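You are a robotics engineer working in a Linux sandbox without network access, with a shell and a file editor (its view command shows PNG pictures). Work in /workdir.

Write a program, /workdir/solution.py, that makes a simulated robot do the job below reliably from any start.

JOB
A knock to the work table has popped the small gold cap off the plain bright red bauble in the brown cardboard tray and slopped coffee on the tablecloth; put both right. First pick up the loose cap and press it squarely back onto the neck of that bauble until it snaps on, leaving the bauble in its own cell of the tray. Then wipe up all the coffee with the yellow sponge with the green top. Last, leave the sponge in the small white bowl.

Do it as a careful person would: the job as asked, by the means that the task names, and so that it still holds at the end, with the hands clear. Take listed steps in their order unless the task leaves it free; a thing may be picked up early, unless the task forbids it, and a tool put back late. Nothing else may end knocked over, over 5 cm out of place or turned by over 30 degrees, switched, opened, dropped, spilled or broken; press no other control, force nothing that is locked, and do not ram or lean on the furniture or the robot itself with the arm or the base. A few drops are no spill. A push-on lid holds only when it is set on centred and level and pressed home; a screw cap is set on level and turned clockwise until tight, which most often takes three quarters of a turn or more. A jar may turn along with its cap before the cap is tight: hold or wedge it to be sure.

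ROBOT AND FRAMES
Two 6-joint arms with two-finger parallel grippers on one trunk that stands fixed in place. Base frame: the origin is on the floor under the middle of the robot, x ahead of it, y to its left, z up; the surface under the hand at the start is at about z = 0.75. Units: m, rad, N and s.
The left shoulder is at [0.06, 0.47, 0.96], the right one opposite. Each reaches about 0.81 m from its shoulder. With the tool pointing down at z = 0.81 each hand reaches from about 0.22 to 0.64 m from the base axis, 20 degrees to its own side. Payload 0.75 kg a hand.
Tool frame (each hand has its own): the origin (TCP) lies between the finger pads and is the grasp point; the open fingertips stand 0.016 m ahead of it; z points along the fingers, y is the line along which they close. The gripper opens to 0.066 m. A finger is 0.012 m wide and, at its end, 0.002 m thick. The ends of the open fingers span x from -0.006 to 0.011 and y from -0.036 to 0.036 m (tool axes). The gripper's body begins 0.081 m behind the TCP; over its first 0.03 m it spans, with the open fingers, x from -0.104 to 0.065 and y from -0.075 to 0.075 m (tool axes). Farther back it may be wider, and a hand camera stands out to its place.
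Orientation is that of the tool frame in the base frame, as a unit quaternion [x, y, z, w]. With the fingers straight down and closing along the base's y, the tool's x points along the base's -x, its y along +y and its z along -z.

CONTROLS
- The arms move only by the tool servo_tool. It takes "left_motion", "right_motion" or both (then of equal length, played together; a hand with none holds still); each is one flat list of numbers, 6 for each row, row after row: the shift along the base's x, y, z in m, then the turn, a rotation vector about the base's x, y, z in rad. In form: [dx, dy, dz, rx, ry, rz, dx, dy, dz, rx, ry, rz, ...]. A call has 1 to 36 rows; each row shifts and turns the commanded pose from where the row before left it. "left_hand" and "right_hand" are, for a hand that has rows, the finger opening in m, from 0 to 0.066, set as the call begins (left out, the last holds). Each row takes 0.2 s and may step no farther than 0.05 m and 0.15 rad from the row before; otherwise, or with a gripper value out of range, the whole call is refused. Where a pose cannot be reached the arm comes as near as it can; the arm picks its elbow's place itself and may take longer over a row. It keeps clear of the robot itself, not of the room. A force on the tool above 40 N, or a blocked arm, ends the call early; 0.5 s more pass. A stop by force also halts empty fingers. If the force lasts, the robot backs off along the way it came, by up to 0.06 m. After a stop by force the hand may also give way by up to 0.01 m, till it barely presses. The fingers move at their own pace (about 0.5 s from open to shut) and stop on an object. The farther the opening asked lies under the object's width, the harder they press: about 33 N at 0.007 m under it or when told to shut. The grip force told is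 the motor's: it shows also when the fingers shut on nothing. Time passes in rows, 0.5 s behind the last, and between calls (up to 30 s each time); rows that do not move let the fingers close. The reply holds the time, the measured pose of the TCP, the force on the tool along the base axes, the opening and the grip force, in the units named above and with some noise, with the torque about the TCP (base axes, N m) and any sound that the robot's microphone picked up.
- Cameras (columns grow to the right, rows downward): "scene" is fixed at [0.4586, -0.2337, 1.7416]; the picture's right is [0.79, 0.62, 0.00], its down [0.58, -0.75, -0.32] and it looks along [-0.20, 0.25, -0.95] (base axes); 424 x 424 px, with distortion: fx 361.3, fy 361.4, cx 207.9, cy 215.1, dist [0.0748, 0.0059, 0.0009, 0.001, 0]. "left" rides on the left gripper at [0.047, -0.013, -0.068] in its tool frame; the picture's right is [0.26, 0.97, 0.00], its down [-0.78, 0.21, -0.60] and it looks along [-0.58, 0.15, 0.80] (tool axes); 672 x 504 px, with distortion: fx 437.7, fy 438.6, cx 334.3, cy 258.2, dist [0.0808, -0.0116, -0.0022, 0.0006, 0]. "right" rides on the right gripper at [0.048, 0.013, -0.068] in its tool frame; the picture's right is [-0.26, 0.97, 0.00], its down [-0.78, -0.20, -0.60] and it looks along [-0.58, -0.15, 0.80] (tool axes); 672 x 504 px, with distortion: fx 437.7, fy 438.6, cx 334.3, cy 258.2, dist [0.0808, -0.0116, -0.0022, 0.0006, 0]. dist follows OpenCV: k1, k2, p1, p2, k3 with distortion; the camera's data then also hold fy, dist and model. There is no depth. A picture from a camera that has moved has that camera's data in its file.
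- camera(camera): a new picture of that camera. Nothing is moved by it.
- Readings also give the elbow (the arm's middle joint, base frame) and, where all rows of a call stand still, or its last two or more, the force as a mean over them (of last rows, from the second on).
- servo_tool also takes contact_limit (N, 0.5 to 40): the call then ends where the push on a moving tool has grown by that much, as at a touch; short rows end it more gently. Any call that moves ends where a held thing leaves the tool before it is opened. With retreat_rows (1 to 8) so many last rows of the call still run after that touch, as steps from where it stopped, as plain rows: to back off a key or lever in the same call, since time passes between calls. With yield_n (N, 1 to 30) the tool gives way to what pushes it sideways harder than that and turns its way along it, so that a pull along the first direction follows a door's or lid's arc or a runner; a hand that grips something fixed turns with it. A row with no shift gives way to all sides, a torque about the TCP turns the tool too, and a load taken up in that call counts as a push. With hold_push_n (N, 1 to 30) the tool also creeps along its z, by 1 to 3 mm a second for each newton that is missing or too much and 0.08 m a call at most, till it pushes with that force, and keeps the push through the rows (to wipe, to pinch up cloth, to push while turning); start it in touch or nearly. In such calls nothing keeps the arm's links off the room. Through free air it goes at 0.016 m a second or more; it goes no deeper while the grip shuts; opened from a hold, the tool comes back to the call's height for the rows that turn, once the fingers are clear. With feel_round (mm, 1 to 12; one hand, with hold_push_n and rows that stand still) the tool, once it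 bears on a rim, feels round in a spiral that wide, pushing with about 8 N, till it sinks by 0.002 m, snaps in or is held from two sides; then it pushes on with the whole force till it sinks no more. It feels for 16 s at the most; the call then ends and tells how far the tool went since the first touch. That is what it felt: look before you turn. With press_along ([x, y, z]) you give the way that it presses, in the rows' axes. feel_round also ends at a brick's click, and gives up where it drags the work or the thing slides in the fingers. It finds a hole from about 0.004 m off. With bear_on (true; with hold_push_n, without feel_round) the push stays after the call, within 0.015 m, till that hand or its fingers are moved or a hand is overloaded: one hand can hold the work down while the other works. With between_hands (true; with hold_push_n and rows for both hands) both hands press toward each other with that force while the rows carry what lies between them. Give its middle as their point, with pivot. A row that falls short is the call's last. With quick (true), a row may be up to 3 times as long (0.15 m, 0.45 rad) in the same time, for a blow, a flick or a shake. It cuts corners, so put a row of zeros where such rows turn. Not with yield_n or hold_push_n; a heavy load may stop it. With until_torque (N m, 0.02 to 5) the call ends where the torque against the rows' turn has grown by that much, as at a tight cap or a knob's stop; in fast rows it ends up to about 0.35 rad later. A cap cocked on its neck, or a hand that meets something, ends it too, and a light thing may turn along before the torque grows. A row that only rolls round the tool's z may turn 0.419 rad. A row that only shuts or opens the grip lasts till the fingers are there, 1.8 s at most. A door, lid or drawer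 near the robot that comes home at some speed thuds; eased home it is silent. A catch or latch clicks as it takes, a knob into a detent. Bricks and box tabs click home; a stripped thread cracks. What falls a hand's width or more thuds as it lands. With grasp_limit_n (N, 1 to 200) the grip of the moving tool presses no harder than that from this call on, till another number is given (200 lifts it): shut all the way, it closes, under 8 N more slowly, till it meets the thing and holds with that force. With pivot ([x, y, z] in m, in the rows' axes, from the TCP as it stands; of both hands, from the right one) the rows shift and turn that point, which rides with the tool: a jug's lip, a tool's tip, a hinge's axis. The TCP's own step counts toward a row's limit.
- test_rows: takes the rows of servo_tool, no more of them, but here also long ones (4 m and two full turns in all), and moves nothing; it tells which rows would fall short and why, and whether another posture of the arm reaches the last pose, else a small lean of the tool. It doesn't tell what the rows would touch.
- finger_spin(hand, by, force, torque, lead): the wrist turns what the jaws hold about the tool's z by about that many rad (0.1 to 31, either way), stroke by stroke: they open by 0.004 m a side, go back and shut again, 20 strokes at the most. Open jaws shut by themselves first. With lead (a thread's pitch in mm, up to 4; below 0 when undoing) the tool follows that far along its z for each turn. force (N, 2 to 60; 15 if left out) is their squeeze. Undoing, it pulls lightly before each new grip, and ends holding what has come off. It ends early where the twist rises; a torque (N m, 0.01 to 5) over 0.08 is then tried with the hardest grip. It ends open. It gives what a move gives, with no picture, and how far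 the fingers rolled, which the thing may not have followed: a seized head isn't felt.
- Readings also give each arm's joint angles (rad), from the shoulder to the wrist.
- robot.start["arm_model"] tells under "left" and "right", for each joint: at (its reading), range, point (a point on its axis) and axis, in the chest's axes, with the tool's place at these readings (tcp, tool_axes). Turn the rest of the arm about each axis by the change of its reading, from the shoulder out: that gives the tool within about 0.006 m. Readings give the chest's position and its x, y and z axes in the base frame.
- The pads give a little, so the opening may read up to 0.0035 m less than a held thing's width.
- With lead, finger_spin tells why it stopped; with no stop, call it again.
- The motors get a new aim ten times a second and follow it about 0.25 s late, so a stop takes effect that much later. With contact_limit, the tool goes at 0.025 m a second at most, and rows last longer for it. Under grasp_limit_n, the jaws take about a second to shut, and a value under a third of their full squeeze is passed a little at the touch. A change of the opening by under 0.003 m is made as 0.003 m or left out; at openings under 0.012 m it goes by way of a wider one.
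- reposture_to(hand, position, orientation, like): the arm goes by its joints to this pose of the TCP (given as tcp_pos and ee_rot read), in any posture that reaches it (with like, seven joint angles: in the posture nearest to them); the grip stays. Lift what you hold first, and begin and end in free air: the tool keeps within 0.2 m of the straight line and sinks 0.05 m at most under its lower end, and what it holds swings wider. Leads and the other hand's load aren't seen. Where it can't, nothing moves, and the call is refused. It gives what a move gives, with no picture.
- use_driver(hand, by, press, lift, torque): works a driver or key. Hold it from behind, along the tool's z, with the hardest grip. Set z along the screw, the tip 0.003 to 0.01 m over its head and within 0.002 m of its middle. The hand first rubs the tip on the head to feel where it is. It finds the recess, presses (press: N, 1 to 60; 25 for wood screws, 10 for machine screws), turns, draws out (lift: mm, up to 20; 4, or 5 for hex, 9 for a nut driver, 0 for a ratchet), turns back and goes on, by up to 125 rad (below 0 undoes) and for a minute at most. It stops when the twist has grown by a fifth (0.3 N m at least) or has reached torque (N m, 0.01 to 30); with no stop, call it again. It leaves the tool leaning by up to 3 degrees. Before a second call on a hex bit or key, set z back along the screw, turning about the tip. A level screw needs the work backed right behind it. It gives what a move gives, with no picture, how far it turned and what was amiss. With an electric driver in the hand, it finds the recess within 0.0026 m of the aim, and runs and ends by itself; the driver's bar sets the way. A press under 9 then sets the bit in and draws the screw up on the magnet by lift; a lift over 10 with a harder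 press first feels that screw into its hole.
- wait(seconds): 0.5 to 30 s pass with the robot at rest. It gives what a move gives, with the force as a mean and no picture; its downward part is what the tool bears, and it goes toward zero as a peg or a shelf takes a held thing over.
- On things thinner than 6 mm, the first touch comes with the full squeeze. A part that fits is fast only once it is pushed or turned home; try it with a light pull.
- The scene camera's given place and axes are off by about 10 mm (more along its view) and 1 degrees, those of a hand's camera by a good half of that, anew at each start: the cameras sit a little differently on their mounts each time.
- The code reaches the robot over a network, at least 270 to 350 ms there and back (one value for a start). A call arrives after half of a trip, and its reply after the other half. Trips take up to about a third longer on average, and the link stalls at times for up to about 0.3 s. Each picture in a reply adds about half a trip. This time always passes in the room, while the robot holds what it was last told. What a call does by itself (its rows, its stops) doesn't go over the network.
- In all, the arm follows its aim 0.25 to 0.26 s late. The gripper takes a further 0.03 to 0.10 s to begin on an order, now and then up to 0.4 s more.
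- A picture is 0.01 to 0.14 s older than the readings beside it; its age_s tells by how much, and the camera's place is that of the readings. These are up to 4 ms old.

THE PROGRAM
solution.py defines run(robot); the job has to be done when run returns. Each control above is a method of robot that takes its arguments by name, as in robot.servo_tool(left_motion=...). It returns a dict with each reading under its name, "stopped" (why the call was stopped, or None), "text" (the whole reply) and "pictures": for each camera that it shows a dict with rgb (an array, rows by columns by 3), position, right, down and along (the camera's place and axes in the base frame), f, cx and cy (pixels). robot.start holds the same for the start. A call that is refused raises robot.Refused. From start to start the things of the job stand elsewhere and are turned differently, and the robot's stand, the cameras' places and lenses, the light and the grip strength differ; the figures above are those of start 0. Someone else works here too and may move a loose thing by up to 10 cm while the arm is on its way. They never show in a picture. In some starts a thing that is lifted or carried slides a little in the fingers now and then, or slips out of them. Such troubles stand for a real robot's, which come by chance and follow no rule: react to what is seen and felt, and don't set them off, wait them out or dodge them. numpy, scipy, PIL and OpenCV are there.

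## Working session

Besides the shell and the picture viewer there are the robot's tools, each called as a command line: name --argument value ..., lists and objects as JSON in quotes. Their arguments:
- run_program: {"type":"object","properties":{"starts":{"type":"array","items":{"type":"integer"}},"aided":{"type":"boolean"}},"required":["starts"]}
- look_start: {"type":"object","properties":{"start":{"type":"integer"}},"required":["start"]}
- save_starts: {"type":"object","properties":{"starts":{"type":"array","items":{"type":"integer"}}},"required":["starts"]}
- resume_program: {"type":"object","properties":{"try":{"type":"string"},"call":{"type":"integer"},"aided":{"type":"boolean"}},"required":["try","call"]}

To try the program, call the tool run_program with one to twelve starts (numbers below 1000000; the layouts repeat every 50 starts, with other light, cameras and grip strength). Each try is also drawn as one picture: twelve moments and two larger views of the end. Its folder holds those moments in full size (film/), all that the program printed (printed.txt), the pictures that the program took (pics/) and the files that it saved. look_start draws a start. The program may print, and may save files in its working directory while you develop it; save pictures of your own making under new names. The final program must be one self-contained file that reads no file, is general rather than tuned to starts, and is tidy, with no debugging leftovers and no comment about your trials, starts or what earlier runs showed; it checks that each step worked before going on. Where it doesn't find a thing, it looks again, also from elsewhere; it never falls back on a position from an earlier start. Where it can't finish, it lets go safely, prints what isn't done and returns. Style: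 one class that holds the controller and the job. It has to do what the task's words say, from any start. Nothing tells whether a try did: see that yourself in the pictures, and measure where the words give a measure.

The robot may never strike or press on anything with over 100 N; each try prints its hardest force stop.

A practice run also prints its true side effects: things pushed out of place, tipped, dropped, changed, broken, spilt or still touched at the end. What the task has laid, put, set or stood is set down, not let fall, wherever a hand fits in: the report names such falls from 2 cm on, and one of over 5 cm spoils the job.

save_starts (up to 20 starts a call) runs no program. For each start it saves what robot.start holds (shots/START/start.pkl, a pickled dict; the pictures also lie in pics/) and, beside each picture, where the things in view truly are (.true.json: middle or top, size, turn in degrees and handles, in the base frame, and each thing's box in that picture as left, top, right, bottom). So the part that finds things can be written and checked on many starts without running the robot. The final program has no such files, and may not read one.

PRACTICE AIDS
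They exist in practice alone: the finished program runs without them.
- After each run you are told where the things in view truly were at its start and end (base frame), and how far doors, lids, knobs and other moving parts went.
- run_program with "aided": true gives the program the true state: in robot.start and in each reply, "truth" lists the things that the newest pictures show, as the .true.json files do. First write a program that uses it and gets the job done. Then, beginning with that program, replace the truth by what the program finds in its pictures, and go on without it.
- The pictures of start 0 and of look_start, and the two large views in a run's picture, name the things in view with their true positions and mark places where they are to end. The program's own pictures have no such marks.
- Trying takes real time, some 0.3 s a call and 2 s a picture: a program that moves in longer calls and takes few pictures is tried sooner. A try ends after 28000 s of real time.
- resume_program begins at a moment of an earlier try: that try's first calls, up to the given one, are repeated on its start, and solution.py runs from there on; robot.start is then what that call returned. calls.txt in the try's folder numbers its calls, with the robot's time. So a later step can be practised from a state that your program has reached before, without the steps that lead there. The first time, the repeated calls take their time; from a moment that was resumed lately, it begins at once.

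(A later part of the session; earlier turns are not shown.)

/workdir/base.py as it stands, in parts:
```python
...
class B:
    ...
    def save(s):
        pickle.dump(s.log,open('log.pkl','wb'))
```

```bash
cd /workdir; ls runs/089_start371/pics/*.png | xargs -n1 basename | tr '\n' ' '; echo; tail -42 runs/089_start371/calls.txt | tr '\n' ';'; sed -n '/def take_sponge/,/def dents/p;/- the bowl/,$p' solution.py; python - <<'E'
from PIL import Image
import glob
W=Image.new('RGB',(1600,1200))
for i,d in enumerate(sorted(glob.glob('runs/089*'))):
    im=Image.open(d+'/film.png').crop((120,600,520,1000)); W.paste(im,(400*(i%4),400*(i//4)))
W.save('tmp/a.png')
E
```

```text
000_left.png 000_right.png 000_scene.png 006_scene.png 009_left.png 011_left.png 014_left.png 018_scene.png 021_left.png 023_left.png 031_left.png 039_left.png 042_left.png 058_left.png 060_left.png 065_scene.png 066_scene.png 068_right.png 071_right.png 073_right.png 076_scene.png 078_scene.png 080_right.png 085_right.png 089_right.png 091_scene.png 092_scene.png 094_scene.png 096_right.png 100_right.png 102_right.png 106_right.png 109_right.png 110_right.png 112_right.png 116_right.png 118_right.png 123_right.png 134_right.png 136_scene.png 137_right.png 138_scene.png 142_right.png 143_right.png 148_right.png 156_right.png 158_right.png 160_scene.png 162_scene.png 164_right.png 166_right.png 168_right.png 170_right.png 173_right.png 
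102 229.4 s servo_tool;103 236.5 s servo_tool;104 243.6 s servo_tool;105 246.3 s servo_tool;106 246.6 s camera;107 252.2 s servo_tool;108 252.6 s camera;109 253.8 s camera;110 254.4 s camera;111 259.5 s servo_tool;112 261.5 s servo_tool;113 263.6 s servo_tool;114 264.0 s camera;115 264.6 s camera;116 267.2 s servo_tool;117 268.9 s servo_tool;118 272.2 s servo_tool;119 272.5 s camera;120 274.4 s servo_tool;121 276.6 s servo_tool;122 279.3 s servo_tool;123 281.6 s servo_tool;124 283.3 s servo_tool;125 286.4 s servo_tool;126 286.7 s camera;127 289.8 s servo_tool;128 290.2 s camera;129 295.0 s servo_tool;130 295.4 s camera;131 298.3 s servo_tool;132 298.7 s camera;133 304.4 s servo_tool;134 304.7 s camera;135 307.4 s servo_tool;136 307.8 s camera;137 310.5 s servo_tool;138 310.9 s camera;139 313.5 s servo_tool;140 313.9 s camera;141 316.7 s servo_tool;142 317.1 s camera;143 322.1 s servo_tool;    def take_sponge(self, hand):
        """Grip the sponge across its width, low down, so that its underside stays flat."""
        arm = self.arms[hand]
        if arm.laden and self.has_sponge(hand):
            return
        guess = self.free_hand(hand)
        for _ in range(5):
            view, patch = self.locate(hand, self.spot_sponge, "sponge", guess)
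            guess, self.is_top, self.sponge_handled = patch.centre, patch.colour, True
            sponge = self.find_sponge(view, patch)
            if self.lies_level(sponge) and self.straddle(hand, sponge):
                place = self.pose(hand)[0]
                self.grip(hand, SQUEEZE, 200)
                self.grip(hand, SQUEEZE)
                arm.laden = True
                self.move(hand, place + 0.04 * UP, step=0.012)
                if self.has_sponge(hand):
                    table = self.table
                    near = np.linalg.norm(table.points - place, axis=-1) < 0.1
                    table.cloth |= self.widened(table, self.is_top(table.red, table.green, table.blue) & near, 0.012)
                    return
                self.move(hand, place + 0.008 * UP, step=0.012)
                self.leave_sponge(hand, sponge.centre[2])
        raise RuntimeError("the sponge could not be picked up")

    def leave_sponge(self, hand, height):
        """Open and rise above the sponge's top; if it comes along on a finger, strip it off with the other one."""
        place, axes = self.pose(hand)
        top = np.r_[place[:2], height]
        for attempt in range(8):
            self.let_go(hand)
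            self.move(hand, top + 0.024 * UP, axes, 0.006, learn=False)
            if not self.clings(self.look(hand), top):
                return
            self.move(hand, top + 0.005 * UP, axes, 0.006, learn=False)
            self.grip(hand, 0.042)
            self.move(hand, top - (0.004 + 0.002 * attempt) * UP, axes, 0.006, learn=False)
        raise RuntimeError("the sponge clings to the fingers")

    def clings(self, view, top):
        """Whether the sponge shows at an open fingertip, and not just far below it."""
        tips = view.tcp + (TIP + np.outer([-1, 1], [0, OPEN / 2 - 0.0015, 0]) - [0, 0, 0.002]) @ view.tool.T
        if self.sample(self.is_sponge(*self.colours(view, 2)) * 1.0, self.pixels(view, tips)).max() < 0.5:
            return False
        sponge = self.find_sponge(view, SimpleNamespace(centre=top, way=-view.tool[:, 0]))
        return sponge is None or np.min((tips - sponge.centre) @ sponge.up) < 0.01

    def across_sponge(self, sponge, ahead):
        """The tool's axes for fingers that point at the sponge's top and close across its width."""
        return self.swing(UP, sponge.up) @ self.facing(sponge.way * np.sign(sponge.way @ ahead))

    def straddle(self, hand, sponge):
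        """Ease the open fingers down the sponge's sides; it barely fits, so a finger that dents it starts again."""
        axes = self.across_sponge(sponge, self.outreach(hand, sponge.centre))
        self.settle(hand, sponge.centre + 0.04 * sponge.up, axes, 0.003, 3)
        aside = 0.0
        for _ in range(6):
            for rise in (0.012, 0.004):
                sponge = self.find_sponge(self.look(hand), sponge)
                if not self.lies_level(sponge):
                    return False
                axes = self.across_sponge(sponge, -axes[:, 0])
                middle = sponge.centre + aside * axes[:, 1]
                for _ in range(6):
                    self.move(hand, middle + rise * sponge.up, axes)
                    if abs((self.pose(hand)[0] - middle) @ axes[:, 1]) < 0.1 * rise:
                        break
            for depth, step in ((0.008, 0.003), (SPONGE[2] - SPONGE_HOLD, 0.005)):
                self.move(hand, middle - depth * sponge.up, axes, step, learn=False)
                dented = self.dents(self.look(hand), middle) > 0.0007
                if dented.any():
                    break
            else:
                return True
            aside += 0.0005 * (dented @ [-1, 1])
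            self.leave_sponge(hand, middle[2])
        return False

    def has_sponge(self, hand):
        """Whether the top, and no side, shows before and behind the fingers, as when it is held flat."""
        view = self.look(hand)
        colours, hidden = self.colours(view, 2), self.finger_mask(view)

        def share(mask, xs, ys):
            points = [(TIP[0] + x, y, TIP[2] + SPONGE_HOLD - SPONGE[2]) for x in xs for y in ys]
            return self.sample(mask * 1.0, self.pixels(view, view.tcp + np.array(points) @ view.tool.T)).mean()

        top, between = self.is_top(*colours), np.linspace(-0.02, 0.02, 21)
        ends = [share(top, end * np.array([0.012, 0.02, 0.028]), (-0.01, 0, 0.01)) for end in (-1, 1)]
        sides = share(self.is_sponge(*colours) & ~top & ~hidden, between, between)
        return min(ends) > 0.7 and sides < 0.02

    @staticmethod
    def gaps(places, points):
        """The level distance from each place to the nearest of some points."""
        return cKDTree(np.reshape(points, (-1, 3))[:, :2]).query(places[..., :2])[0]

    @staticmethod
    def filled_in(stops, step):
        """The straight ways from stop to stop, as places that lie at most a step apart."""
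        return np.vstack([np.linspace(start, goal, 2 + int(np.linalg.norm(goal - start) / step))[1:]
                          for start, goal in zip(stops, stops[1:])])

    def strokes(self, hand, wet, spill, shift):
        """The way to face and a round of places, so that the sponge covers what is wet and touches nothing."""
        table = self.table
        places = table.points + shift
        bare = binary_closing(table.cloth | (self.gaps(places, spill) < 0.016), np.ones((5, 5)))
        free = np.uint8(~self.widened(table, ~bare | (self.gaps(places, self.bowl.centre) < BOWL_RADIUS), 0.007))
        within_reach = np.linalg.norm(self.outreach(hand, places), axis=-1) < REACH
        cells = (np.indices((61, 61, 1)).transpose(1, 2, 3, 0)[:, :, 0] - [30, 30, 0]) * table.step
        middle, plans = wet.mean(0), []
        for angle in np.radians([0, 15, -15, 30, -30, 45, -45, 60, -60, 75, -75, 90]):
            frame = self.turn(angle * UP) @ self.facing(self.outreach(hand, middle)) @ DOWNWARD
            footprint = np.uint8(np.all(np.abs(cells @ frame) <= np.array(SPONGE) / 2, axis=-1))
            allowed = places[(cv2.erode(free, footprint) > 0) & within_reach]
            if not len(allowed):
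                continue
            low, high = (wet @ frame).min(0) - [0, 0.004, 0], (wet @ frame).max(0) + [0, 0.004, 0]
            near, far = sorted((min(low[0] + 0.028, high[0]), max(high[0] - 0.028, low[0])))
            corners = [(near, low[1]), (near, high[1]), (far, high[1]), (far, low[1]), (near, low[1])]
            wanted = self.filled_in(np.c_[corners, [TABLE_Z] * 5] @ frame.T, 0.009)
            misses, nearest = cKDTree(allowed).query(wanted)
            lap = allowed[nearest]
            if np.linalg.norm(lap - np.roll(lap, 1, 0), axis=1).max() < 0.025:
                offsets = np.abs((wet[:, None] - lap) @ frame) - np.array(SPONGE) / 2
                missed = np.maximum(offsets[..., :2].max(2).min(1) + 0.008, 0)
                plans.append((misses.mean() + 3 * missed.max() + 0.003 * abs(angle), frame[:, 0], lap))
        if not plans:
            raise RuntimeError("there is no room to wipe")
        return min(plans, key=lambda plan: plan[0])[1:]

    def wipe(self, hand, wet, spill, shift):
        """Rub round over the wet places, twice one way and twice the other."""
        way, places = self.strokes(hand, wet, spill, shift)
        axes, places = self.facing(way), places + (SPONGE_HOLD - 0.004) * UP
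        self.travel(hand, places[0] + 0.03 * UP, axes)
        self.move(hand, places[0] + 0.012 * UP, axes)
        for lap in (places, places, places[::-1], places[::-1]):
            stops = self.filled_in([self.pose(hand)[0], *lap, lap[0]], 0.012)
            if not self.follow(hand, [(stop, axes) for stop in stops], learn=False, rest=False):
                break
        self.move(hand, self.pose(hand)[0] + 0.04 * UP, step=0.012)

    # ------------------------------------------------------------- the bowl
    # ------------------------------------------------------------- the bowl


    def find_bowl(self, hand, guess=None):
    def find_bowl(self, hand, guess=None):
        """Measure the bowl from the very posture in which the sponge will be left, for the readings change with it."""
        """Measure the bowl from the very posture in which the sponge will be left, for the readings change with it."""
        self.free_hand(hand)
        self.free_hand(hand)
        for _ in range(5):
        for _ in range(5):
            guess = self.locate(hand, self.spot_bowl, "bowl", guess, 0.015)[1].centre
            guess = self.locate(hand, self.spot_bowl, "bowl", guess, 0.015)[1].centre
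            self.bowl = SimpleNamespace(centre=guess, fix=self.arms[hand].fix, measured=True)
            self.bowl = SimpleNamespace(centre=guess, fix=self.arms[hand].fix, measured=True)
            for _ in range(2):
            for _ in range(2):
                self.hover_over_bowl(hand)
                self.hover_over_bowl(hand)
                rim = self.find_rim(self.look(hand), self.bowl.centre)
                rim = self.find_rim(self.look(hand), self.bowl.centre)
                self.bowl.centre = rim.centre
                self.bowl.centre = rim.centre
            if rim.score > 1.15:
            if rim.score > 1.15:
                break
                break
        self.bowl.shift = self.scene_shift(self.spot_bowl(self.survey()), self.bowl.centre)
        self.bowl.shift = self.scene_shift(self.spot_bowl(self.survey()), self.bowl.centre)


    def follow_bowl(self, view):
    def follow_bowl(self, view):
        """Whether the scene camera shows the empty bowl; if it has been moved, its new place is noted."""
        """Whether the scene camera shows the empty bowl; if it has been moved, its new place is noted."""
        places = [bowl.centre + self.bowl.shift for bowl in self.spot_bowl(view)]
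        places = [bowl.centre + self.bowl.shift for bowl in self.spot_bowl(view)]
        if places and self.gaps(self.bowl.centre, places) > 0.008:
        if places and self.gaps(self.bowl.centre, places) > 0.008:
            self.bowl.centre, self.bowl.measured = places[0], False
            self.bowl.centre, self.bowl.measured = places[0], False
        return bool(places)
        return bool(places)


    def set_bowl_aside(self, hand, spill, home):
    def set_bowl_aside(self, hand, spill, home):
        """Move a bowl that stands in the way of the wiping to a free place, the nearest to where it stood at first."""
        """Move a bowl that stands in the way of the wiping to a free place, the nearest to where it stood at first."""
        if self.arms[hand].laden or not self.bowl.measured:
        if self.arms[hand].laden or not self.bowl.measured:
            self.find_bowl(hand, self.bowl.centre)
            self.find_bowl(hand, self.bowl.centre)
        places = self.table.points + self.bowl.shift
        places = self.table.points + self.bowl.shift
        from_bowl, from_spill = self.gaps(places, self.bowl.centre), self.gaps(places, spill)
        from_bowl, from_spill = self.gaps(places, self.bowl.centre), self.gaps(places, spill)
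        room = self.clearance(self.table, self.table.cloth | (from_bowl < BOWL_RADIUS + 0.025) | (from_spill < 0.03))
        room = self.clearance(self.table, self.table.cloth | (from_bowl < BOWL_RADIUS + 0.025) | (from_spill < 0.03))
        fits = (room > BOWL_RADIUS + 0.018) & (from_spill > BOWL_LEEWAY + 0.015)
        fits = (room > BOWL_RADIUS + 0.018) & (from_spill > BOWL_LEEWAY + 0.015)
        fits &= np.linalg.norm(self.outreach(hand, places), axis=-1) < REACH - 0.03
        fits &= np.linalg.norm(self.outreach(hand, places), axis=-1) < REACH - 0.03
        if not fits.any():
        if not fits.any():
            raise RuntimeError("there is no room for the bowl")
            raise RuntimeError("there is no room for the bowl")
        self.shift_bowl(hand, places[fits][self.gaps(places[fits], home).argmin()])
        self.shift_bowl(hand, places[fits][self.gaps(places[fits], home).argmin()])


    def shift_bowl(self, hand, goal):
    def shift_bowl(self, hand, goal):
        """Pinch the rim at one side, and carry the bowl just above the cloth."""
        """Pinch the rim at one side, and carry the bowl just above the cloth."""
        self.arms[hand].fix = self.bowl.fix
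        self.arms[hand].fix = self.bowl.fix
        shift = (goal - self.bowl.centre) * [1, 1, 0]
        shift = (goal - self.bowl.centre) * [1, 1, 0]
        axes = self.facing(self.outreach(hand, self.bowl.centre + shift / 2))
        axes = self.facing(self.outreach(hand, self.bowl.centre + shift / 2))
        hold = self.bowl.centre - (BOWL_RADIUS - 0.003) * axes[:, 1] - 0.010 * UP
        hold = self.bowl.centre - (BOWL_RADIUS - 0.003) * axes[:, 1] - 0.010 * UP
        self.travel(hand, hold + 0.05 * UP, axes, **{hand + "_hand": 0.03})
        self.travel(hand, hold + 0.05 * UP, axes, **{hand + "_hand": 0.03})
        self.settle(hand, hold + 0.025 * UP, axes, 0.003, 3)
        self.settle(hand, hold + 0.025 * UP, axes, 0.003, 3)
        self.move(hand, hold, axes, 0.008)
        self.move(hand, hold, axes, 0.008)
        self.grip(hand, 0, 15)
        self.grip(hand, 0, 15)
        for stop in (hold + 0.008 * UP, hold + shift + 0.008 * UP, hold + shift):
        for stop in (hold + 0.008 * UP, hold + shift + 0.008 * UP, hold + shift):
            self.move(hand, stop, axes, 0.012)
            self.move(hand, stop, axes, 0.012)
        self.grip(hand, 0.03)
        self.grip(hand, 0.03)
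        self.move(hand, hold + shift + 0.04 * UP, axes, 0.012)
        self.move(hand, hold + shift + 0.04 * UP, axes, 0.012)
        self.find_bowl(hand, self.bowl.centre + shift)
        self.find_bowl(hand, self.bowl.centre + shift)


    def hover_over_bowl(self, hand):
    def hover_over_bowl(self, hand):
        """Bring the fingertips above the place where they lay the sponge on the rim; gives that place."""
        """Bring the fingertips above the place where they lay the sponge on the rim; gives that place."""
        self.arms[hand].fix = self.bowl.fix
        self.arms[hand].fix = self.bowl.fix
        seat = self.bowl.centre + (SPONGE_HOLD + 0.001) * UP
        seat = self.bowl.centre + (SPONGE_HOLD + 0.001) * UP
        axes = self.facing(self.outreach(hand, seat))
        axes = self.facing(self.outreach(hand, seat))
        self.travel(hand, seat + 0.04 * UP, axes)
        self.travel(hand, seat + 0.04 * UP, axes)
        self.settle(hand, seat + 0.014 * UP, axes, 0.0015, 4)
        self.settle(hand, seat + 0.014 * UP, axes, 0.0015, 4)
        return seat, axes
        return seat, axes


    def carry_to_bowl(self, hand):
    def carry_to_bowl(self, hand):
        """Bring the sponge over the bowl, wherever that stands by now; None if no camera makes sure of it."""
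        """Bring the sponge over the bowl, wherever that stands by now; None if no camera makes sure of it."""
        for _ in range(2):
        for _ in range(2):
            shows = self.follow_bowl(self.survey())
            shows = self.follow_bowl(self.survey())
            seat = self.hover_over_bowl(hand)
            seat = self.hover_over_bowl(hand)
            if self.rim_beneath(self.look(hand), self.bowl.centre):
            if self.rim_beneath(self.look(hand), self.bowl.centre):
                return seat
                return seat
        return seat if shows and self.bowl.measured else None
        return seat if shows and self.bowl.measured else None


    def put_sponge(self, hand, seat, axes):
    def put_sponge(self, hand, seat, axes):
        """Lay the sponge on the rim, take it anew by the top of one end, and let that end sink into the bowl.
        """Lay the sponge on the rim, take it anew by the top of one end, and let that end sink into the bowl.


        It is too long to go in level, and the open fingers barely clear it: this way it slides out of them by itself.
        It is too long to go in level, and the open fingers barely clear it: this way it slides out of them by itself.
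        """
        """
        outward = -axes[:, 0]
        outward = -axes[:, 0]
        self.move(hand, seat, axes, 0.005)
        self.move(hand, seat, axes, 0.005)
        self.grip(hand, OPEN)
        self.grip(hand, OPEN)
        self.move(hand, seat - 0.024 * outward + 0.011 * UP, axes, 0.004)
        self.move(hand, seat - 0.024 * outward + 0.011 * UP, axes, 0.004)
        laid = SimpleNamespace(centre=self.bowl.centre + SPONGE[2] * UP, way=outward)
        laid = SimpleNamespace(centre=self.bowl.centre + SPONGE[2] * UP, way=outward)
        seen = self.find_sponge(self.look(hand), laid)
        seen = self.find_sponge(self.look(hand), laid)
        off = (seen.centre - laid.centre) * [1, 1, 0] if self.lies_level(seen) else NOWHERE
        off = (seen.centre - laid.centre) * [1, 1, 0] if self.lies_level(seen) else NOWHERE
        self.grip(hand, 0.046)
        self.grip(hand, 0.046)
        place = self.pose(hand)[0]
        place = self.pose(hand)[0]
        goal = place + OVERHANG * outward - np.clip(off, -0.012, 0.012)
        goal = place + OVERHANG * outward - np.clip(off, -0.012, 0.012)
        self.move(hand, place + 0.008 * UP, axes, 0.005)
        self.move(hand, place + 0.008 * UP, axes, 0.005)
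        self.settle(hand, goal + 0.008 * UP, axes, 0.002, 3, step=0.008)
        self.settle(hand, goal + 0.008 * UP, axes, 0.002, 3, step=0.008)
        self.move(hand, goal + 0.001 * UP, axes, 0.005)
        self.move(hand, goal + 0.001 * UP, axes, 0.005)
        self.leave_sponge(hand, laid.centre[2])
        self.leave_sponge(hand, laid.centre[2])


    def tuck_in(self, hand):
    def tuck_in(self, hand):
        """Nudge a sponge that still rests on the rim till one end has sunk; False if it is not on the bowl."""
        """Nudge a sponge that still rests on the rim till one end has sunk; False if it is not on the bowl."""
        for _ in range(5):
        for _ in range(5):
            view = self.look_down_at(hand, self.bowl.centre)
            view = self.look_down_at(hand, self.bowl.centre)
            patch = self.sponge_at(view, self.bowl.centre)
            patch = self.sponge_at(view, self.bowl.centre)
            sponge = patch and self.find_sponge(view, patch)
            sponge = patch and self.find_sponge(view, patch)
            if patch is None or (self.lies_level(sponge) and sponge.centre[2] < self.bowl.centre[2]):
            if patch is None or (self.lies_level(sponge) and sponge.centre[2] < self.bowl.centre[2]):
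                return False
                return False
            if sponge is None or sponge.up[2] < np.cos(0.5):
            if sponge is None or sponge.up[2] < np.cos(0.5):
                return True
                return True
            self.nudge(hand, sponge)
            self.nudge(hand, sponge)
        return not self.lies_level(sponge)
        return not self.lies_level(sponge)


    def nudge(self, hand, sponge):
    def nudge(self, hand, sponge):
        """With shut fingers, push a level sponge farther off the middle, or press down the low end of a tilted one."""
        """With shut fingers, push a level sponge farther off the middle, or press down the low end of a tilted one."""
        off = (sponge.centre - self.bowl.centre) * [1, 1, 0]
        off = (sponge.centre - self.bowl.centre) * [1, 1, 0]
        way = sponge.way * np.sign(sponge.way @ (off + 0.08 * UP))
        way = sponge.way * np.sign(sponge.way @ (off + 0.08 * UP))
        if self.lies_level(sponge):
        if self.lies_level(sponge):
            end = sponge.centre - (SPONGE[0] / 2 + 0.005) * way - SPONGE[2] / 2 * UP
            end = sponge.centre - (SPONGE[0] / 2 + 0.005) * way - SPONGE[2] / 2 * UP
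            start, goal = end - 0.012 * way, end + max(OVERHANG - off @ way, 0.004) * way
            start, goal = end - 0.012 * way, end + max(OVERHANG - off @ way, 0.004) * way
            stops = [start + 0.03 * UP, start, goal, start]
            stops = [start + 0.03 * UP, start, goal, start]
        else:
        else:
            end = sponge.centre - 0.028 * way
            end = sponge.centre - 0.028 * way
            stops = [end + 0.02 * UP, end, end - 0.015 * UP + 0.004 * way, end]
            stops = [end + 0.02 * UP, end, end - 0.015 * UP + 0.004 * way, end]
        axes = self.facing(self.outreach(hand, end))
        axes = self.facing(self.outreach(hand, end))
        self.settle(hand, stops[0], axes, 0.003, 3, **{hand + "_hand": 0.008})
        self.settle(hand, stops[0], axes, 0.003, 3, **{hand + "_hand": 0.008})
        for stop in stops[1:] + stops[:1]:
        for stop in stops[1:] + stops[:1]:
            self.move(hand, stop, axes, 0.005)
            self.move(hand, stop, axes, 0.005)
        self.grip(hand, OPEN)
        self.grip(hand, OPEN)


    def bowl_is_filled(self):
    def bowl_is_filled(self):
        """Whether the scene camera, too, shows the sponge at the bowl's place, and no empty bowl."""
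        """Whether the scene camera, too, shows the sponge at the bowl's place, and no empty bowl."""
        view = self.survey()
        view = self.survey()
        return bool(self.sponge_at(view, self.bowl.centre - self.bowl.shift)) and all(
        return bool(self.sponge_at(view, self.bowl.centre - self.bowl.shift)) and all(
            bowl.score < 0.7 for bowl in self.spot_bowl(view))
            bowl.score < 0.7 for bowl in self.spot_bowl(view))


    def sponge_at(self, view, rim):
    def sponge_at(self, view, rim):
        plan = self.plan(view, rim[2] + 0.012)
        plan = self.plan(view, rim[2] + 0.012)
        patches = self.patches(plan, self.is_sponge(plan.red, plan.green, plan.blue), 0.0005, 0.004)
        patches = self.patches(plan, self.is_sponge(plan.red, plan.green, plan.blue), 0.0005, 0.004)
        return next((patch for patch in patches if np.linalg.norm((patch.centre - rim)[:2]) < 0.04), None)
        return next((patch for patch in patches if np.linalg.norm((patch.centre - rim)[:2]) < 0.04), None)


    @staticmethod
    @staticmethod
    def lies_level(sponge):
    def lies_level(sponge):
        return sponge is not None and sponge.up[2] > np.cos(0.25)
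        return sponge is not None and sponge.up[2] > np.cos(0.25)




def run(robot):
def run(robot):
    Job(robot).run()
    Job(robot).run()
```

View /workdir/tmp/a.png

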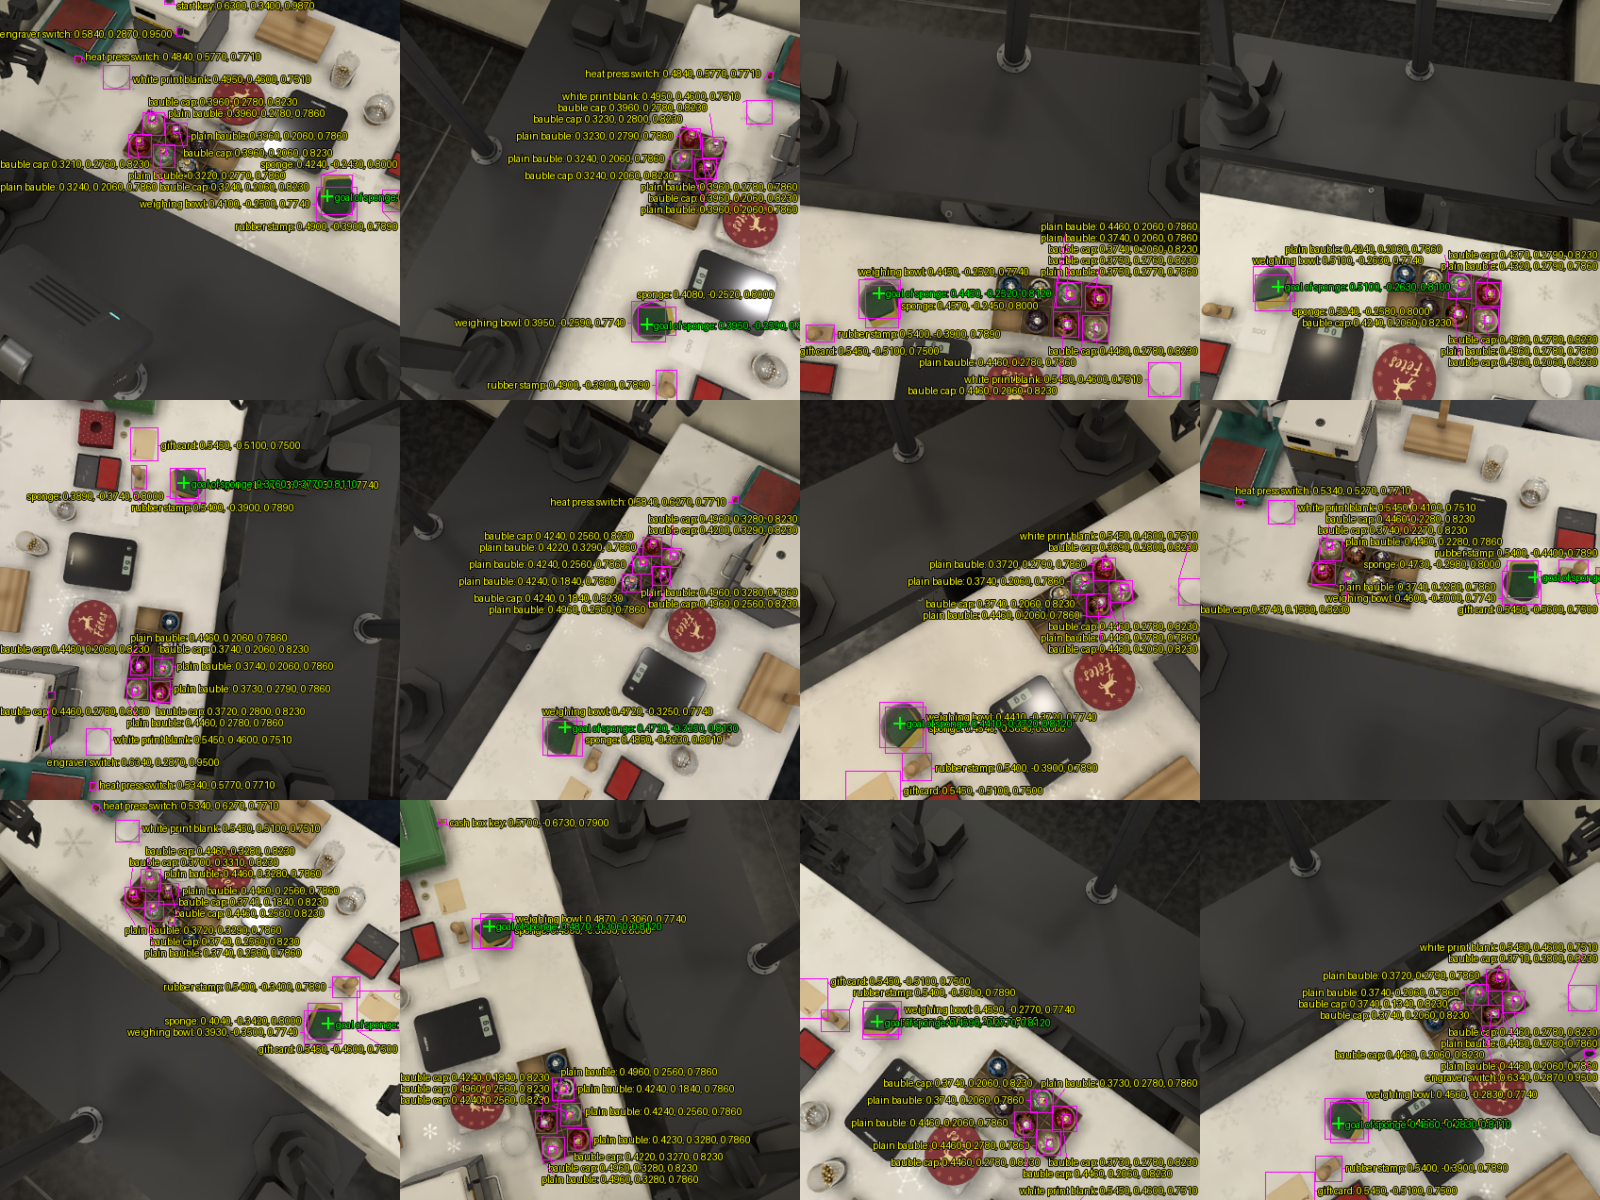

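```bash
cd /workdir && cmp solution.py final_v5.py && echo same && wc -l solution.py && cat src/50_sponge.py && ls runs/089_start371/pics | tail -30 && cat runs/089_start371/printed.txt | tail -30
```

```text
same
1676 solution.py
    # ----------------------------------------------- the coffee and the sponge

    def wipe_up(self):
        """Wipe till the scene camera shows no stain; the bowl is measured first, while the hand can still see."""
        hand = "right"
        self.free_hand("left")
        coffee = self.locate(hand, self.spot_coffee, "coffee", back=0.025)[1]
        fix, view = self.arms[hand].fix, self.survey()
        shift = self.scene_shift(self.spot_coffee(view), coffee.centre)
        home = [bowl.centre + shift for bowl in self.spot_bowl(view)]
        self.find_bowl(hand)
        spill, wiped = coffee.points, False
        for _ in range(9):
            view = self.survey()
            self.follow_bowl(view)
            if self.gaps(self.bowl.centre, spill) < BOWL_LEEWAY:
                self.set_bowl_aside(hand, spill, home[0] if home else self.bowl.centre)
                continue
            spill = np.vstack([spill] + [patch.points + shift for patch in self.spot_coffee(view)
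                                         if self.gaps(patch.centre + shift, spill) < 0.01])
            stains = [stain.points + shift for stain in self.spot_stains(view, spill - shift)]
            if wiped and not stains:
                return
            self.take_sponge(hand)
            self.arms[hand].fix = fix
            self.wipe(hand, np.vstack(stains) if wiped else spill, spill, shift)
            wiped = self.has_sponge(hand)
        raise RuntimeError("stains remain")

    def stow_sponge(self):
        hand = "right"
        for _ in range(5):
            if self.bowl is None:
                self.find_bowl(hand)
            self.take_sponge(hand)
            seat = self.carry_to_bowl(hand)
            if seat is None:
                self.bowl = None
            elif self.has_sponge(hand):
                self.put_sponge(hand, *seat)
                if self.tuck_in(hand) and self.bowl_is_filled():
                    return
        raise RuntimeError("it would not stay there")

    def scene_shift(self, patches, place):
        """How far a place that a hand has found lies from where the scene camera shows it."""
        shifts = [place - patch.centre for patch in patches if np.linalg.norm(place - patch.centre) < 0.07]
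        return shifts[0] if shifts else NOWHERE

    def free_hand(self, hand):
        """Set down whatever a hand holds; gives its place, or None."""
        place = None
        if self.arms[hand].laden and self.now[hand + "_grip_force"] > 3:
            place = self.set_down(hand, self.pose(hand)[0])
        self.let_go(hand)
        return place

    def take_sponge(self, hand):
        """Grip the sponge across its width, low down, so that its underside stays flat."""
        arm = self.arms[hand]
        if arm.laden and self.has_sponge(hand):
            return
        guess = self.free_hand(hand)
        for _ in range(5):
            view, patch = self.locate(hand, self.spot_sponge, "sponge", guess)
            guess, self.is_top, self.sponge_handled = patch.centre, patch.colour, True
            sponge = self.find_sponge(view, patch)
            if self.lies_level(sponge) and self.straddle(hand, sponge):
                place = self.pose(hand)[0]
                self.grip(hand, SQUEEZE, 200)
                self.grip(hand, SQUEEZE)
                arm.laden = True
                self.move(hand, place + 0.04 * UP, step=0.012)
                if self.has_sponge(hand):
                    table = self.table
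                    near = np.linalg.norm(table.points - place, axis=-1) < 0.1
                    table.cloth |= self.widened(table, self.is_top(table.red, table.green, table.blue) & near, 0.012)
                    return
                self.move(hand, place + 0.008 * UP, step=0.012)
                self.leave_sponge(hand, sponge.centre[2])
        raise RuntimeError("the sponge could not be picked up")

    def leave_sponge(self, hand, height):
        """Open and rise above the sponge's top; if it comes along on a finger, strip it off with the other one."""
        place, axes = self.pose(hand)
        top = np.r_[place[:2], height]
        for attempt in range(8):
            self.let_go(hand)
            self.move(hand, top + 0.024 * UP, axes, 0.006, learn=False)
            if not self.clings(self.look(hand), top):
                return
            self.move(hand, top + 0.005 * UP, axes, 0.006, learn=False)
            self.grip(hand, 0.042)
            self.move(hand, top - (0.004 + 0.002 * attempt) * UP, axes, 0.006, learn=False)
        raise RuntimeError("the sponge clings to the fingers")

    def clings(self, view, top):
        """Whether the sponge shows at an open fingertip, and not just far below it."""
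        tips = view.tcp + (TIP + np.outer([-1, 1], [0, OPEN / 2 - 0.0015, 0]) - [0, 0, 0.002]) @ view.tool.T
        if self.sample(self.is_sponge(*self.colours(view, 2)) * 1.0, self.pixels(view, tips)).max() < 0.5:
            return False
        sponge = self.find_sponge(view, SimpleNamespace(centre=top, way=-view.tool[:, 0]))
        return sponge is None or np.min((tips - sponge.centre) @ sponge.up) < 0.01

    def across_sponge(self, sponge, ahead):
        """The tool's axes for fingers that point at the sponge's top and close across its width."""
        return self.swing(UP, sponge.up) @ self.facing(sponge.way * np.sign(sponge.way @ ahead))

    def straddle(self, hand, sponge):
        """Ease the open fingers down the sponge's sides; it barely fits, so a finger that dents it starts again."""
        axes = self.across_sponge(sponge, self.outreach(hand, sponge.centre))
        self.settle(hand, sponge.centre + 0.04 * sponge.up, axes, 0.003, 3)
        aside = 0.0
        for _ in range(6):
            for rise in (0.012, 0.004):
                sponge = self.find_sponge(self.look(hand), sponge)
                if not self.lies_level(sponge):
                    return False
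                axes = self.across_sponge(sponge, -axes[:, 0])
                middle = sponge.centre + aside * axes[:, 1]
                for _ in range(6):
                    self.move(hand, middle + rise * sponge.up, axes)
                    if abs((self.pose(hand)[0] - middle) @ axes[:, 1]) < 0.1 * rise:
                        break
            for depth, step in ((0.008, 0.003), (SPONGE[2] - SPONGE_HOLD, 0.005)):
                self.move(hand, middle - depth * sponge.up, axes, step, learn=False)
                dented = self.dents(self.look(hand), middle) > 0.0007
                if dented.any():
                    break
            else:
                return True
            aside += 0.0005 * (dented @ [-1, 1])
            self.leave_sponge(hand, middle[2])
        return False

    def has_sponge(self, hand):
        """Whether the top, and no side, shows before and behind the fingers, as when it is held flat."""
        view = self.look(hand)
        colours, hidden = self.colours(view, 2), self.finger_mask(view)

        def share(mask, xs, ys):
            points = [(TIP[0] + x, y, TIP[2] + SPONGE_HOLD - SPONGE[2]) for x in xs for y in ys]
            return self.sample(mask * 1.0, self.pixels(view, view.tcp + np.array(points) @ view.tool.T)).mean()

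        top, between = self.is_top(*colours), np.linspace(-0.02, 0.02, 21)
        ends = [share(top, end * np.array([0.012, 0.02, 0.028]), (-0.01, 0, 0.01)) for end in (-1, 1)]
        sides = share(self.is_sponge(*colours) & ~top & ~hidden, between, between)
        return min(ends) > 0.7 and sides < 0.02

    @staticmethod
    def gaps(places, points):
        """The level distance from each place to the nearest of some points."""
        return cKDTree(np.reshape(points, (-1, 3))[:, :2]).query(places[..., :2])[0]

    @staticmethod
    def filled_in(stops, step):
        """The straight ways from stop to stop, as places that lie at most a step apart."""
        return np.vstack([np.linspace(start, goal, 2 + int(np.linalg.norm(goal - start) / step))[1:]
                          for start, goal in zip(stops, stops[1:])])

    def strokes(self, hand, wet, spill, shift):
        """The way to face and a round of places, so that the sponge covers what is wet and touches nothing."""
        table = self.table
        places = table.points + shift
        bare = binary_closing(table.cloth | (self.gaps(places, spill) < 0.016), np.ones((5, 5)))
        free = np.uint8(~self.widened(table, ~bare | (self.gaps(places, self.bowl.centre) < BOWL_RADIUS), 0.007))
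        within_reach = np.linalg.norm(self.outreach(hand, places), axis=-1) < REACH
        cells = (np.indices((61, 61, 1)).transpose(1, 2, 3, 0)[:, :, 0] - [30, 30, 0]) * table.step
        middle, plans = wet.mean(0), []
        for angle in np.radians([0, 15, -15, 30, -30, 45, -45, 60, -60, 75, -75, 90]):
            frame = self.turn(angle * UP) @ self.facing(self.outreach(hand, middle)) @ DOWNWARD
            footprint = np.uint8(np.all(np.abs(cells @ frame) <= np.array(SPONGE) / 2, axis=-1))
            allowed = places[(cv2.erode(free, footprint) > 0) & within_reach]
            if not len(allowed):
                continue
            low, high = (wet @ frame).min(0) - [0, 0.004, 0], (wet @ frame).max(0) + [0, 0.004, 0]
            near, far = sorted((min(low[0] + 0.028, high[0]), max(high[0] - 0.028, low[0])))
            corners = [(near, low[1]), (near, high[1]), (far, high[1]), (far, low[1]), (near, low[1])]
            wanted = self.filled_in(np.c_[corners, [TABLE_Z] * 5] @ frame.T, 0.009)
            misses, nearest = cKDTree(allowed).query(wanted)
            lap = allowed[nearest]
            if np.linalg.norm(lap - np.roll(lap, 1, 0), axis=1).max() < 0.025:
                offsets = np.abs((wet[:, None] - lap) @ frame) - np.array(SPONGE) / 2
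                missed = np.maximum(offsets[..., :2].max(2).min(1) + 0.008, 0)
                plans.append((misses.mean() + 3 * missed.max() + 0.003 * abs(angle), frame[:, 0], lap))
        if not plans:
            raise RuntimeError("there is no room to wipe")
        return min(plans, key=lambda plan: plan[0])[1:]

    def wipe(self, hand, wet, spill, shift):
        """Rub round over the wet places, twice one way and twice the other."""
        way, places = self.strokes(hand, wet, spill, shift)
        axes, places = self.facing(way), places + (SPONGE_HOLD - 0.004) * UP
        self.travel(hand, places[0] + 0.03 * UP, axes)
        self.move(hand, places[0] + 0.012 * UP, axes)
        for lap in (places, places, places[::-1], places[::-1]):
            stops = self.filled_in([self.pose(hand)[0], *lap, lap[0]], 0.012)
            if not self.follow(hand, [(stop, axes) for stop in stops], learn=False, rest=False):
                break
        self.move(hand, self.pose(hand)[0] + 0.04 * UP, step=0.012)

    # ------------------------------------------------------------- the bowl

    def find_bowl(self, hand, guess=None):
        """Measure the bowl from the very posture in which the sponge will be left, for the readings change with it."""
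        self.free_hand(hand)
        for _ in range(5):
            guess = self.locate(hand, self.spot_bowl, "bowl", guess, 0.015)[1].centre
            self.bowl = SimpleNamespace(centre=guess, fix=self.arms[hand].fix, measured=True)
            for _ in range(2):
                self.hover_over_bowl(hand)
                rim = self.find_rim(self.look(hand), self.bowl.centre)
                self.bowl.centre = rim.centre
            if rim.score > 1.15:
                break
        self.bowl.shift = self.scene_shift(self.spot_bowl(self.survey()), self.bowl.centre)

    def follow_bowl(self, view):
        """Whether the scene camera shows the empty bowl; if it has been moved, its new place is noted."""
        places = [bowl.centre + self.bowl.shift for bowl in self.spot_bowl(view)]
        if places and self.gaps(self.bowl.centre, places) > 0.008:
            self.bowl.centre, self.bowl.measured = places[0], False
        return bool(places)

    def set_bowl_aside(self, hand, spill, home):
        """Move a bowl that stands in the way of the wiping to a free place, the nearest to where it stood at first."""
        if self.arms[hand].laden or not self.bowl.measured:
            self.find_bowl(hand, self.bowl.centre)
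        places = self.table.points + self.bowl.shift
        from_bowl, from_spill = self.gaps(places, self.bowl.centre), self.gaps(places, spill)
        room = self.clearance(self.table, self.table.cloth | (from_bowl < BOWL_RADIUS + 0.025) | (from_spill < 0.03))
        fits = (room > BOWL_RADIUS + 0.018) & (from_spill > BOWL_LEEWAY + 0.015)
        fits &= np.linalg.norm(self.outreach(hand, places), axis=-1) < REACH - 0.03
        if not fits.any():
            raise RuntimeError("there is no room for the bowl")
        self.shift_bowl(hand, places[fits][self.gaps(places[fits], home).argmin()])

    def shift_bowl(self, hand, goal):
        """Pinch the rim at one side, and carry the bowl just above the cloth."""
        self.arms[hand].fix = self.bowl.fix
        shift = (goal - self.bowl.centre) * [1, 1, 0]
        axes = self.facing(self.outreach(hand, self.bowl.centre + shift / 2))
        hold = self.bowl.centre - (BOWL_RADIUS - 0.003) * axes[:, 1] - 0.010 * UP
        self.travel(hand, hold + 0.05 * UP, axes, **{hand + "_hand": 0.03})
        self.settle(hand, hold + 0.025 * UP, axes, 0.003, 3)
        self.move(hand, hold, axes, 0.008)
        self.grip(hand, 0, 15)
        for stop in (hold + 0.008 * UP, hold + shift + 0.008 * UP, hold + shift):
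            self.move(hand, stop, axes, 0.012)
        self.grip(hand, 0.03)
        self.move(hand, hold + shift + 0.04 * UP, axes, 0.012)
        self.find_bowl(hand, self.bowl.centre + shift)

    def hover_over_bowl(self, hand):
        """Bring the fingertips above the place where they lay the sponge on the rim; gives that place."""
        self.arms[hand].fix = self.bowl.fix
        seat = self.bowl.centre + (SPONGE_HOLD + 0.001) * UP
        axes = self.facing(self.outreach(hand, seat))
        self.travel(hand, seat + 0.04 * UP, axes)
        self.settle(hand, seat + 0.014 * UP, axes, 0.0015, 4)
        return seat, axes

    def carry_to_bowl(self, hand):
        """Bring the sponge over the bowl, wherever that stands by now; None if no camera makes sure of it."""
        for _ in range(2):
            shows = self.follow_bowl(self.survey())
            seat = self.hover_over_bowl(hand)
            if self.rim_beneath(self.look(hand), self.bowl.centre):
                return seat
        return seat if shows and self.bowl.measured else None

    def put_sponge(self, hand, seat, axes):
        """Lay the sponge on the rim, take it anew by the top of one end, and let that end sink into the bowl.

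        It is too long to go in level, and the open fingers barely clear it: this way it slides out of them by itself.
        """
        outward = -axes[:, 0]
        self.move(hand, seat, axes, 0.005)
        self.grip(hand, OPEN)
        self.move(hand, seat - 0.024 * outward + 0.011 * UP, axes, 0.004)
        laid = SimpleNamespace(centre=self.bowl.centre + SPONGE[2] * UP, way=outward)
        seen = self.find_sponge(self.look(hand), laid)
        off = (seen.centre - laid.centre) * [1, 1, 0] if self.lies_level(seen) else NOWHERE
        self.grip(hand, 0.046)
        place = self.pose(hand)[0]
        goal = place + OVERHANG * outward - np.clip(off, -0.012, 0.012)
        self.move(hand, place + 0.008 * UP, axes, 0.005)
        self.settle(hand, goal + 0.008 * UP, axes, 0.002, 3, step=0.008)
        self.move(hand, goal + 0.001 * UP, axes, 0.005)
        self.leave_sponge(hand, laid.centre[2])

    def tuck_in(self, hand):
        """Nudge a sponge that still rests on the rim till one end has sunk; False if it is not on the bowl."""
        for _ in range(5):
            view = self.look_down_at(hand, self.bowl.centre)
            patch = self.sponge_at(view, self.bowl.centre)
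            sponge = patch and self.find_sponge(view, patch)
            if patch is None or (self.lies_level(sponge) and sponge.centre[2] < self.bowl.centre[2]):
                return False
            if sponge is None or sponge.up[2] < np.cos(0.5):
                return True
            self.nudge(hand, sponge)
        return not self.lies_level(sponge)

    def nudge(self, hand, sponge):
        """With shut fingers, push a level sponge farther off the middle, or press down the low end of a tilted one."""
        off = (sponge.centre - self.bowl.centre) * [1, 1, 0]
        way = sponge.way * np.sign(sponge.way @ (off + 0.08 * UP))
        if self.lies_level(sponge):
            end = sponge.centre - (SPONGE[0] / 2 + 0.005) * way - SPONGE[2] / 2 * UP
            start, goal = end - 0.012 * way, end + max(OVERHANG - off @ way, 0.004) * way
            stops = [start + 0.03 * UP, start, goal, start]
        else:
            end = sponge.centre - 0.028 * way
            stops = [end + 0.02 * UP, end, end - 0.015 * UP + 0.004 * way, end]
        axes = self.facing(self.outreach(hand, end))
        self.settle(hand, stops[0], axes, 0.003, 3, **{hand + "_hand": 0.008})
        for stop in stops[1:] + stops[:1]:
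            self.move(hand, stop, axes, 0.005)
        self.grip(hand, OPEN)

    def bowl_is_filled(self):
        """Whether the scene camera, too, shows the sponge at the bowl's place, and no empty bowl."""
        view = self.survey()
        return bool(self.sponge_at(view, self.bowl.centre - self.bowl.shift)) and all(
            bowl.score < 0.7 for bowl in self.spot_bowl(view))

    def sponge_at(self, view, rim):
        plan = self.plan(view, rim[2] + 0.012)
        patches = self.patches(plan, self.is_sponge(plan.red, plan.green, plan.blue), 0.0005, 0.004)
        return next((patch for patch in patches if np.linalg.norm((patch.centre - rim)[:2]) < 0.04), None)

    @staticmethod
    def lies_level(sponge):
        return sponge is not None and sponge.up[2] > np.cos(0.25)
136_scene.json
136_scene.png
137_right.json
137_right.png
138_scene.json
138_scene.png
142_right.json
142_right.png
143_right.json
143_right.png
148_right.json
148_right.png
156_right.json
156_right.png
158_right.json
158_right.png
160_scene.json
160_scene.png
162_scene.json
162_scene.png
164_right.json
164_right.png
166_right.json
166_right.png
168_right.json
168_right.png
170_right.json
170_right.png
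173_right.json
173_right.png
Not done: the sponge is not in the bowl (the sponge could not be picked up)
```

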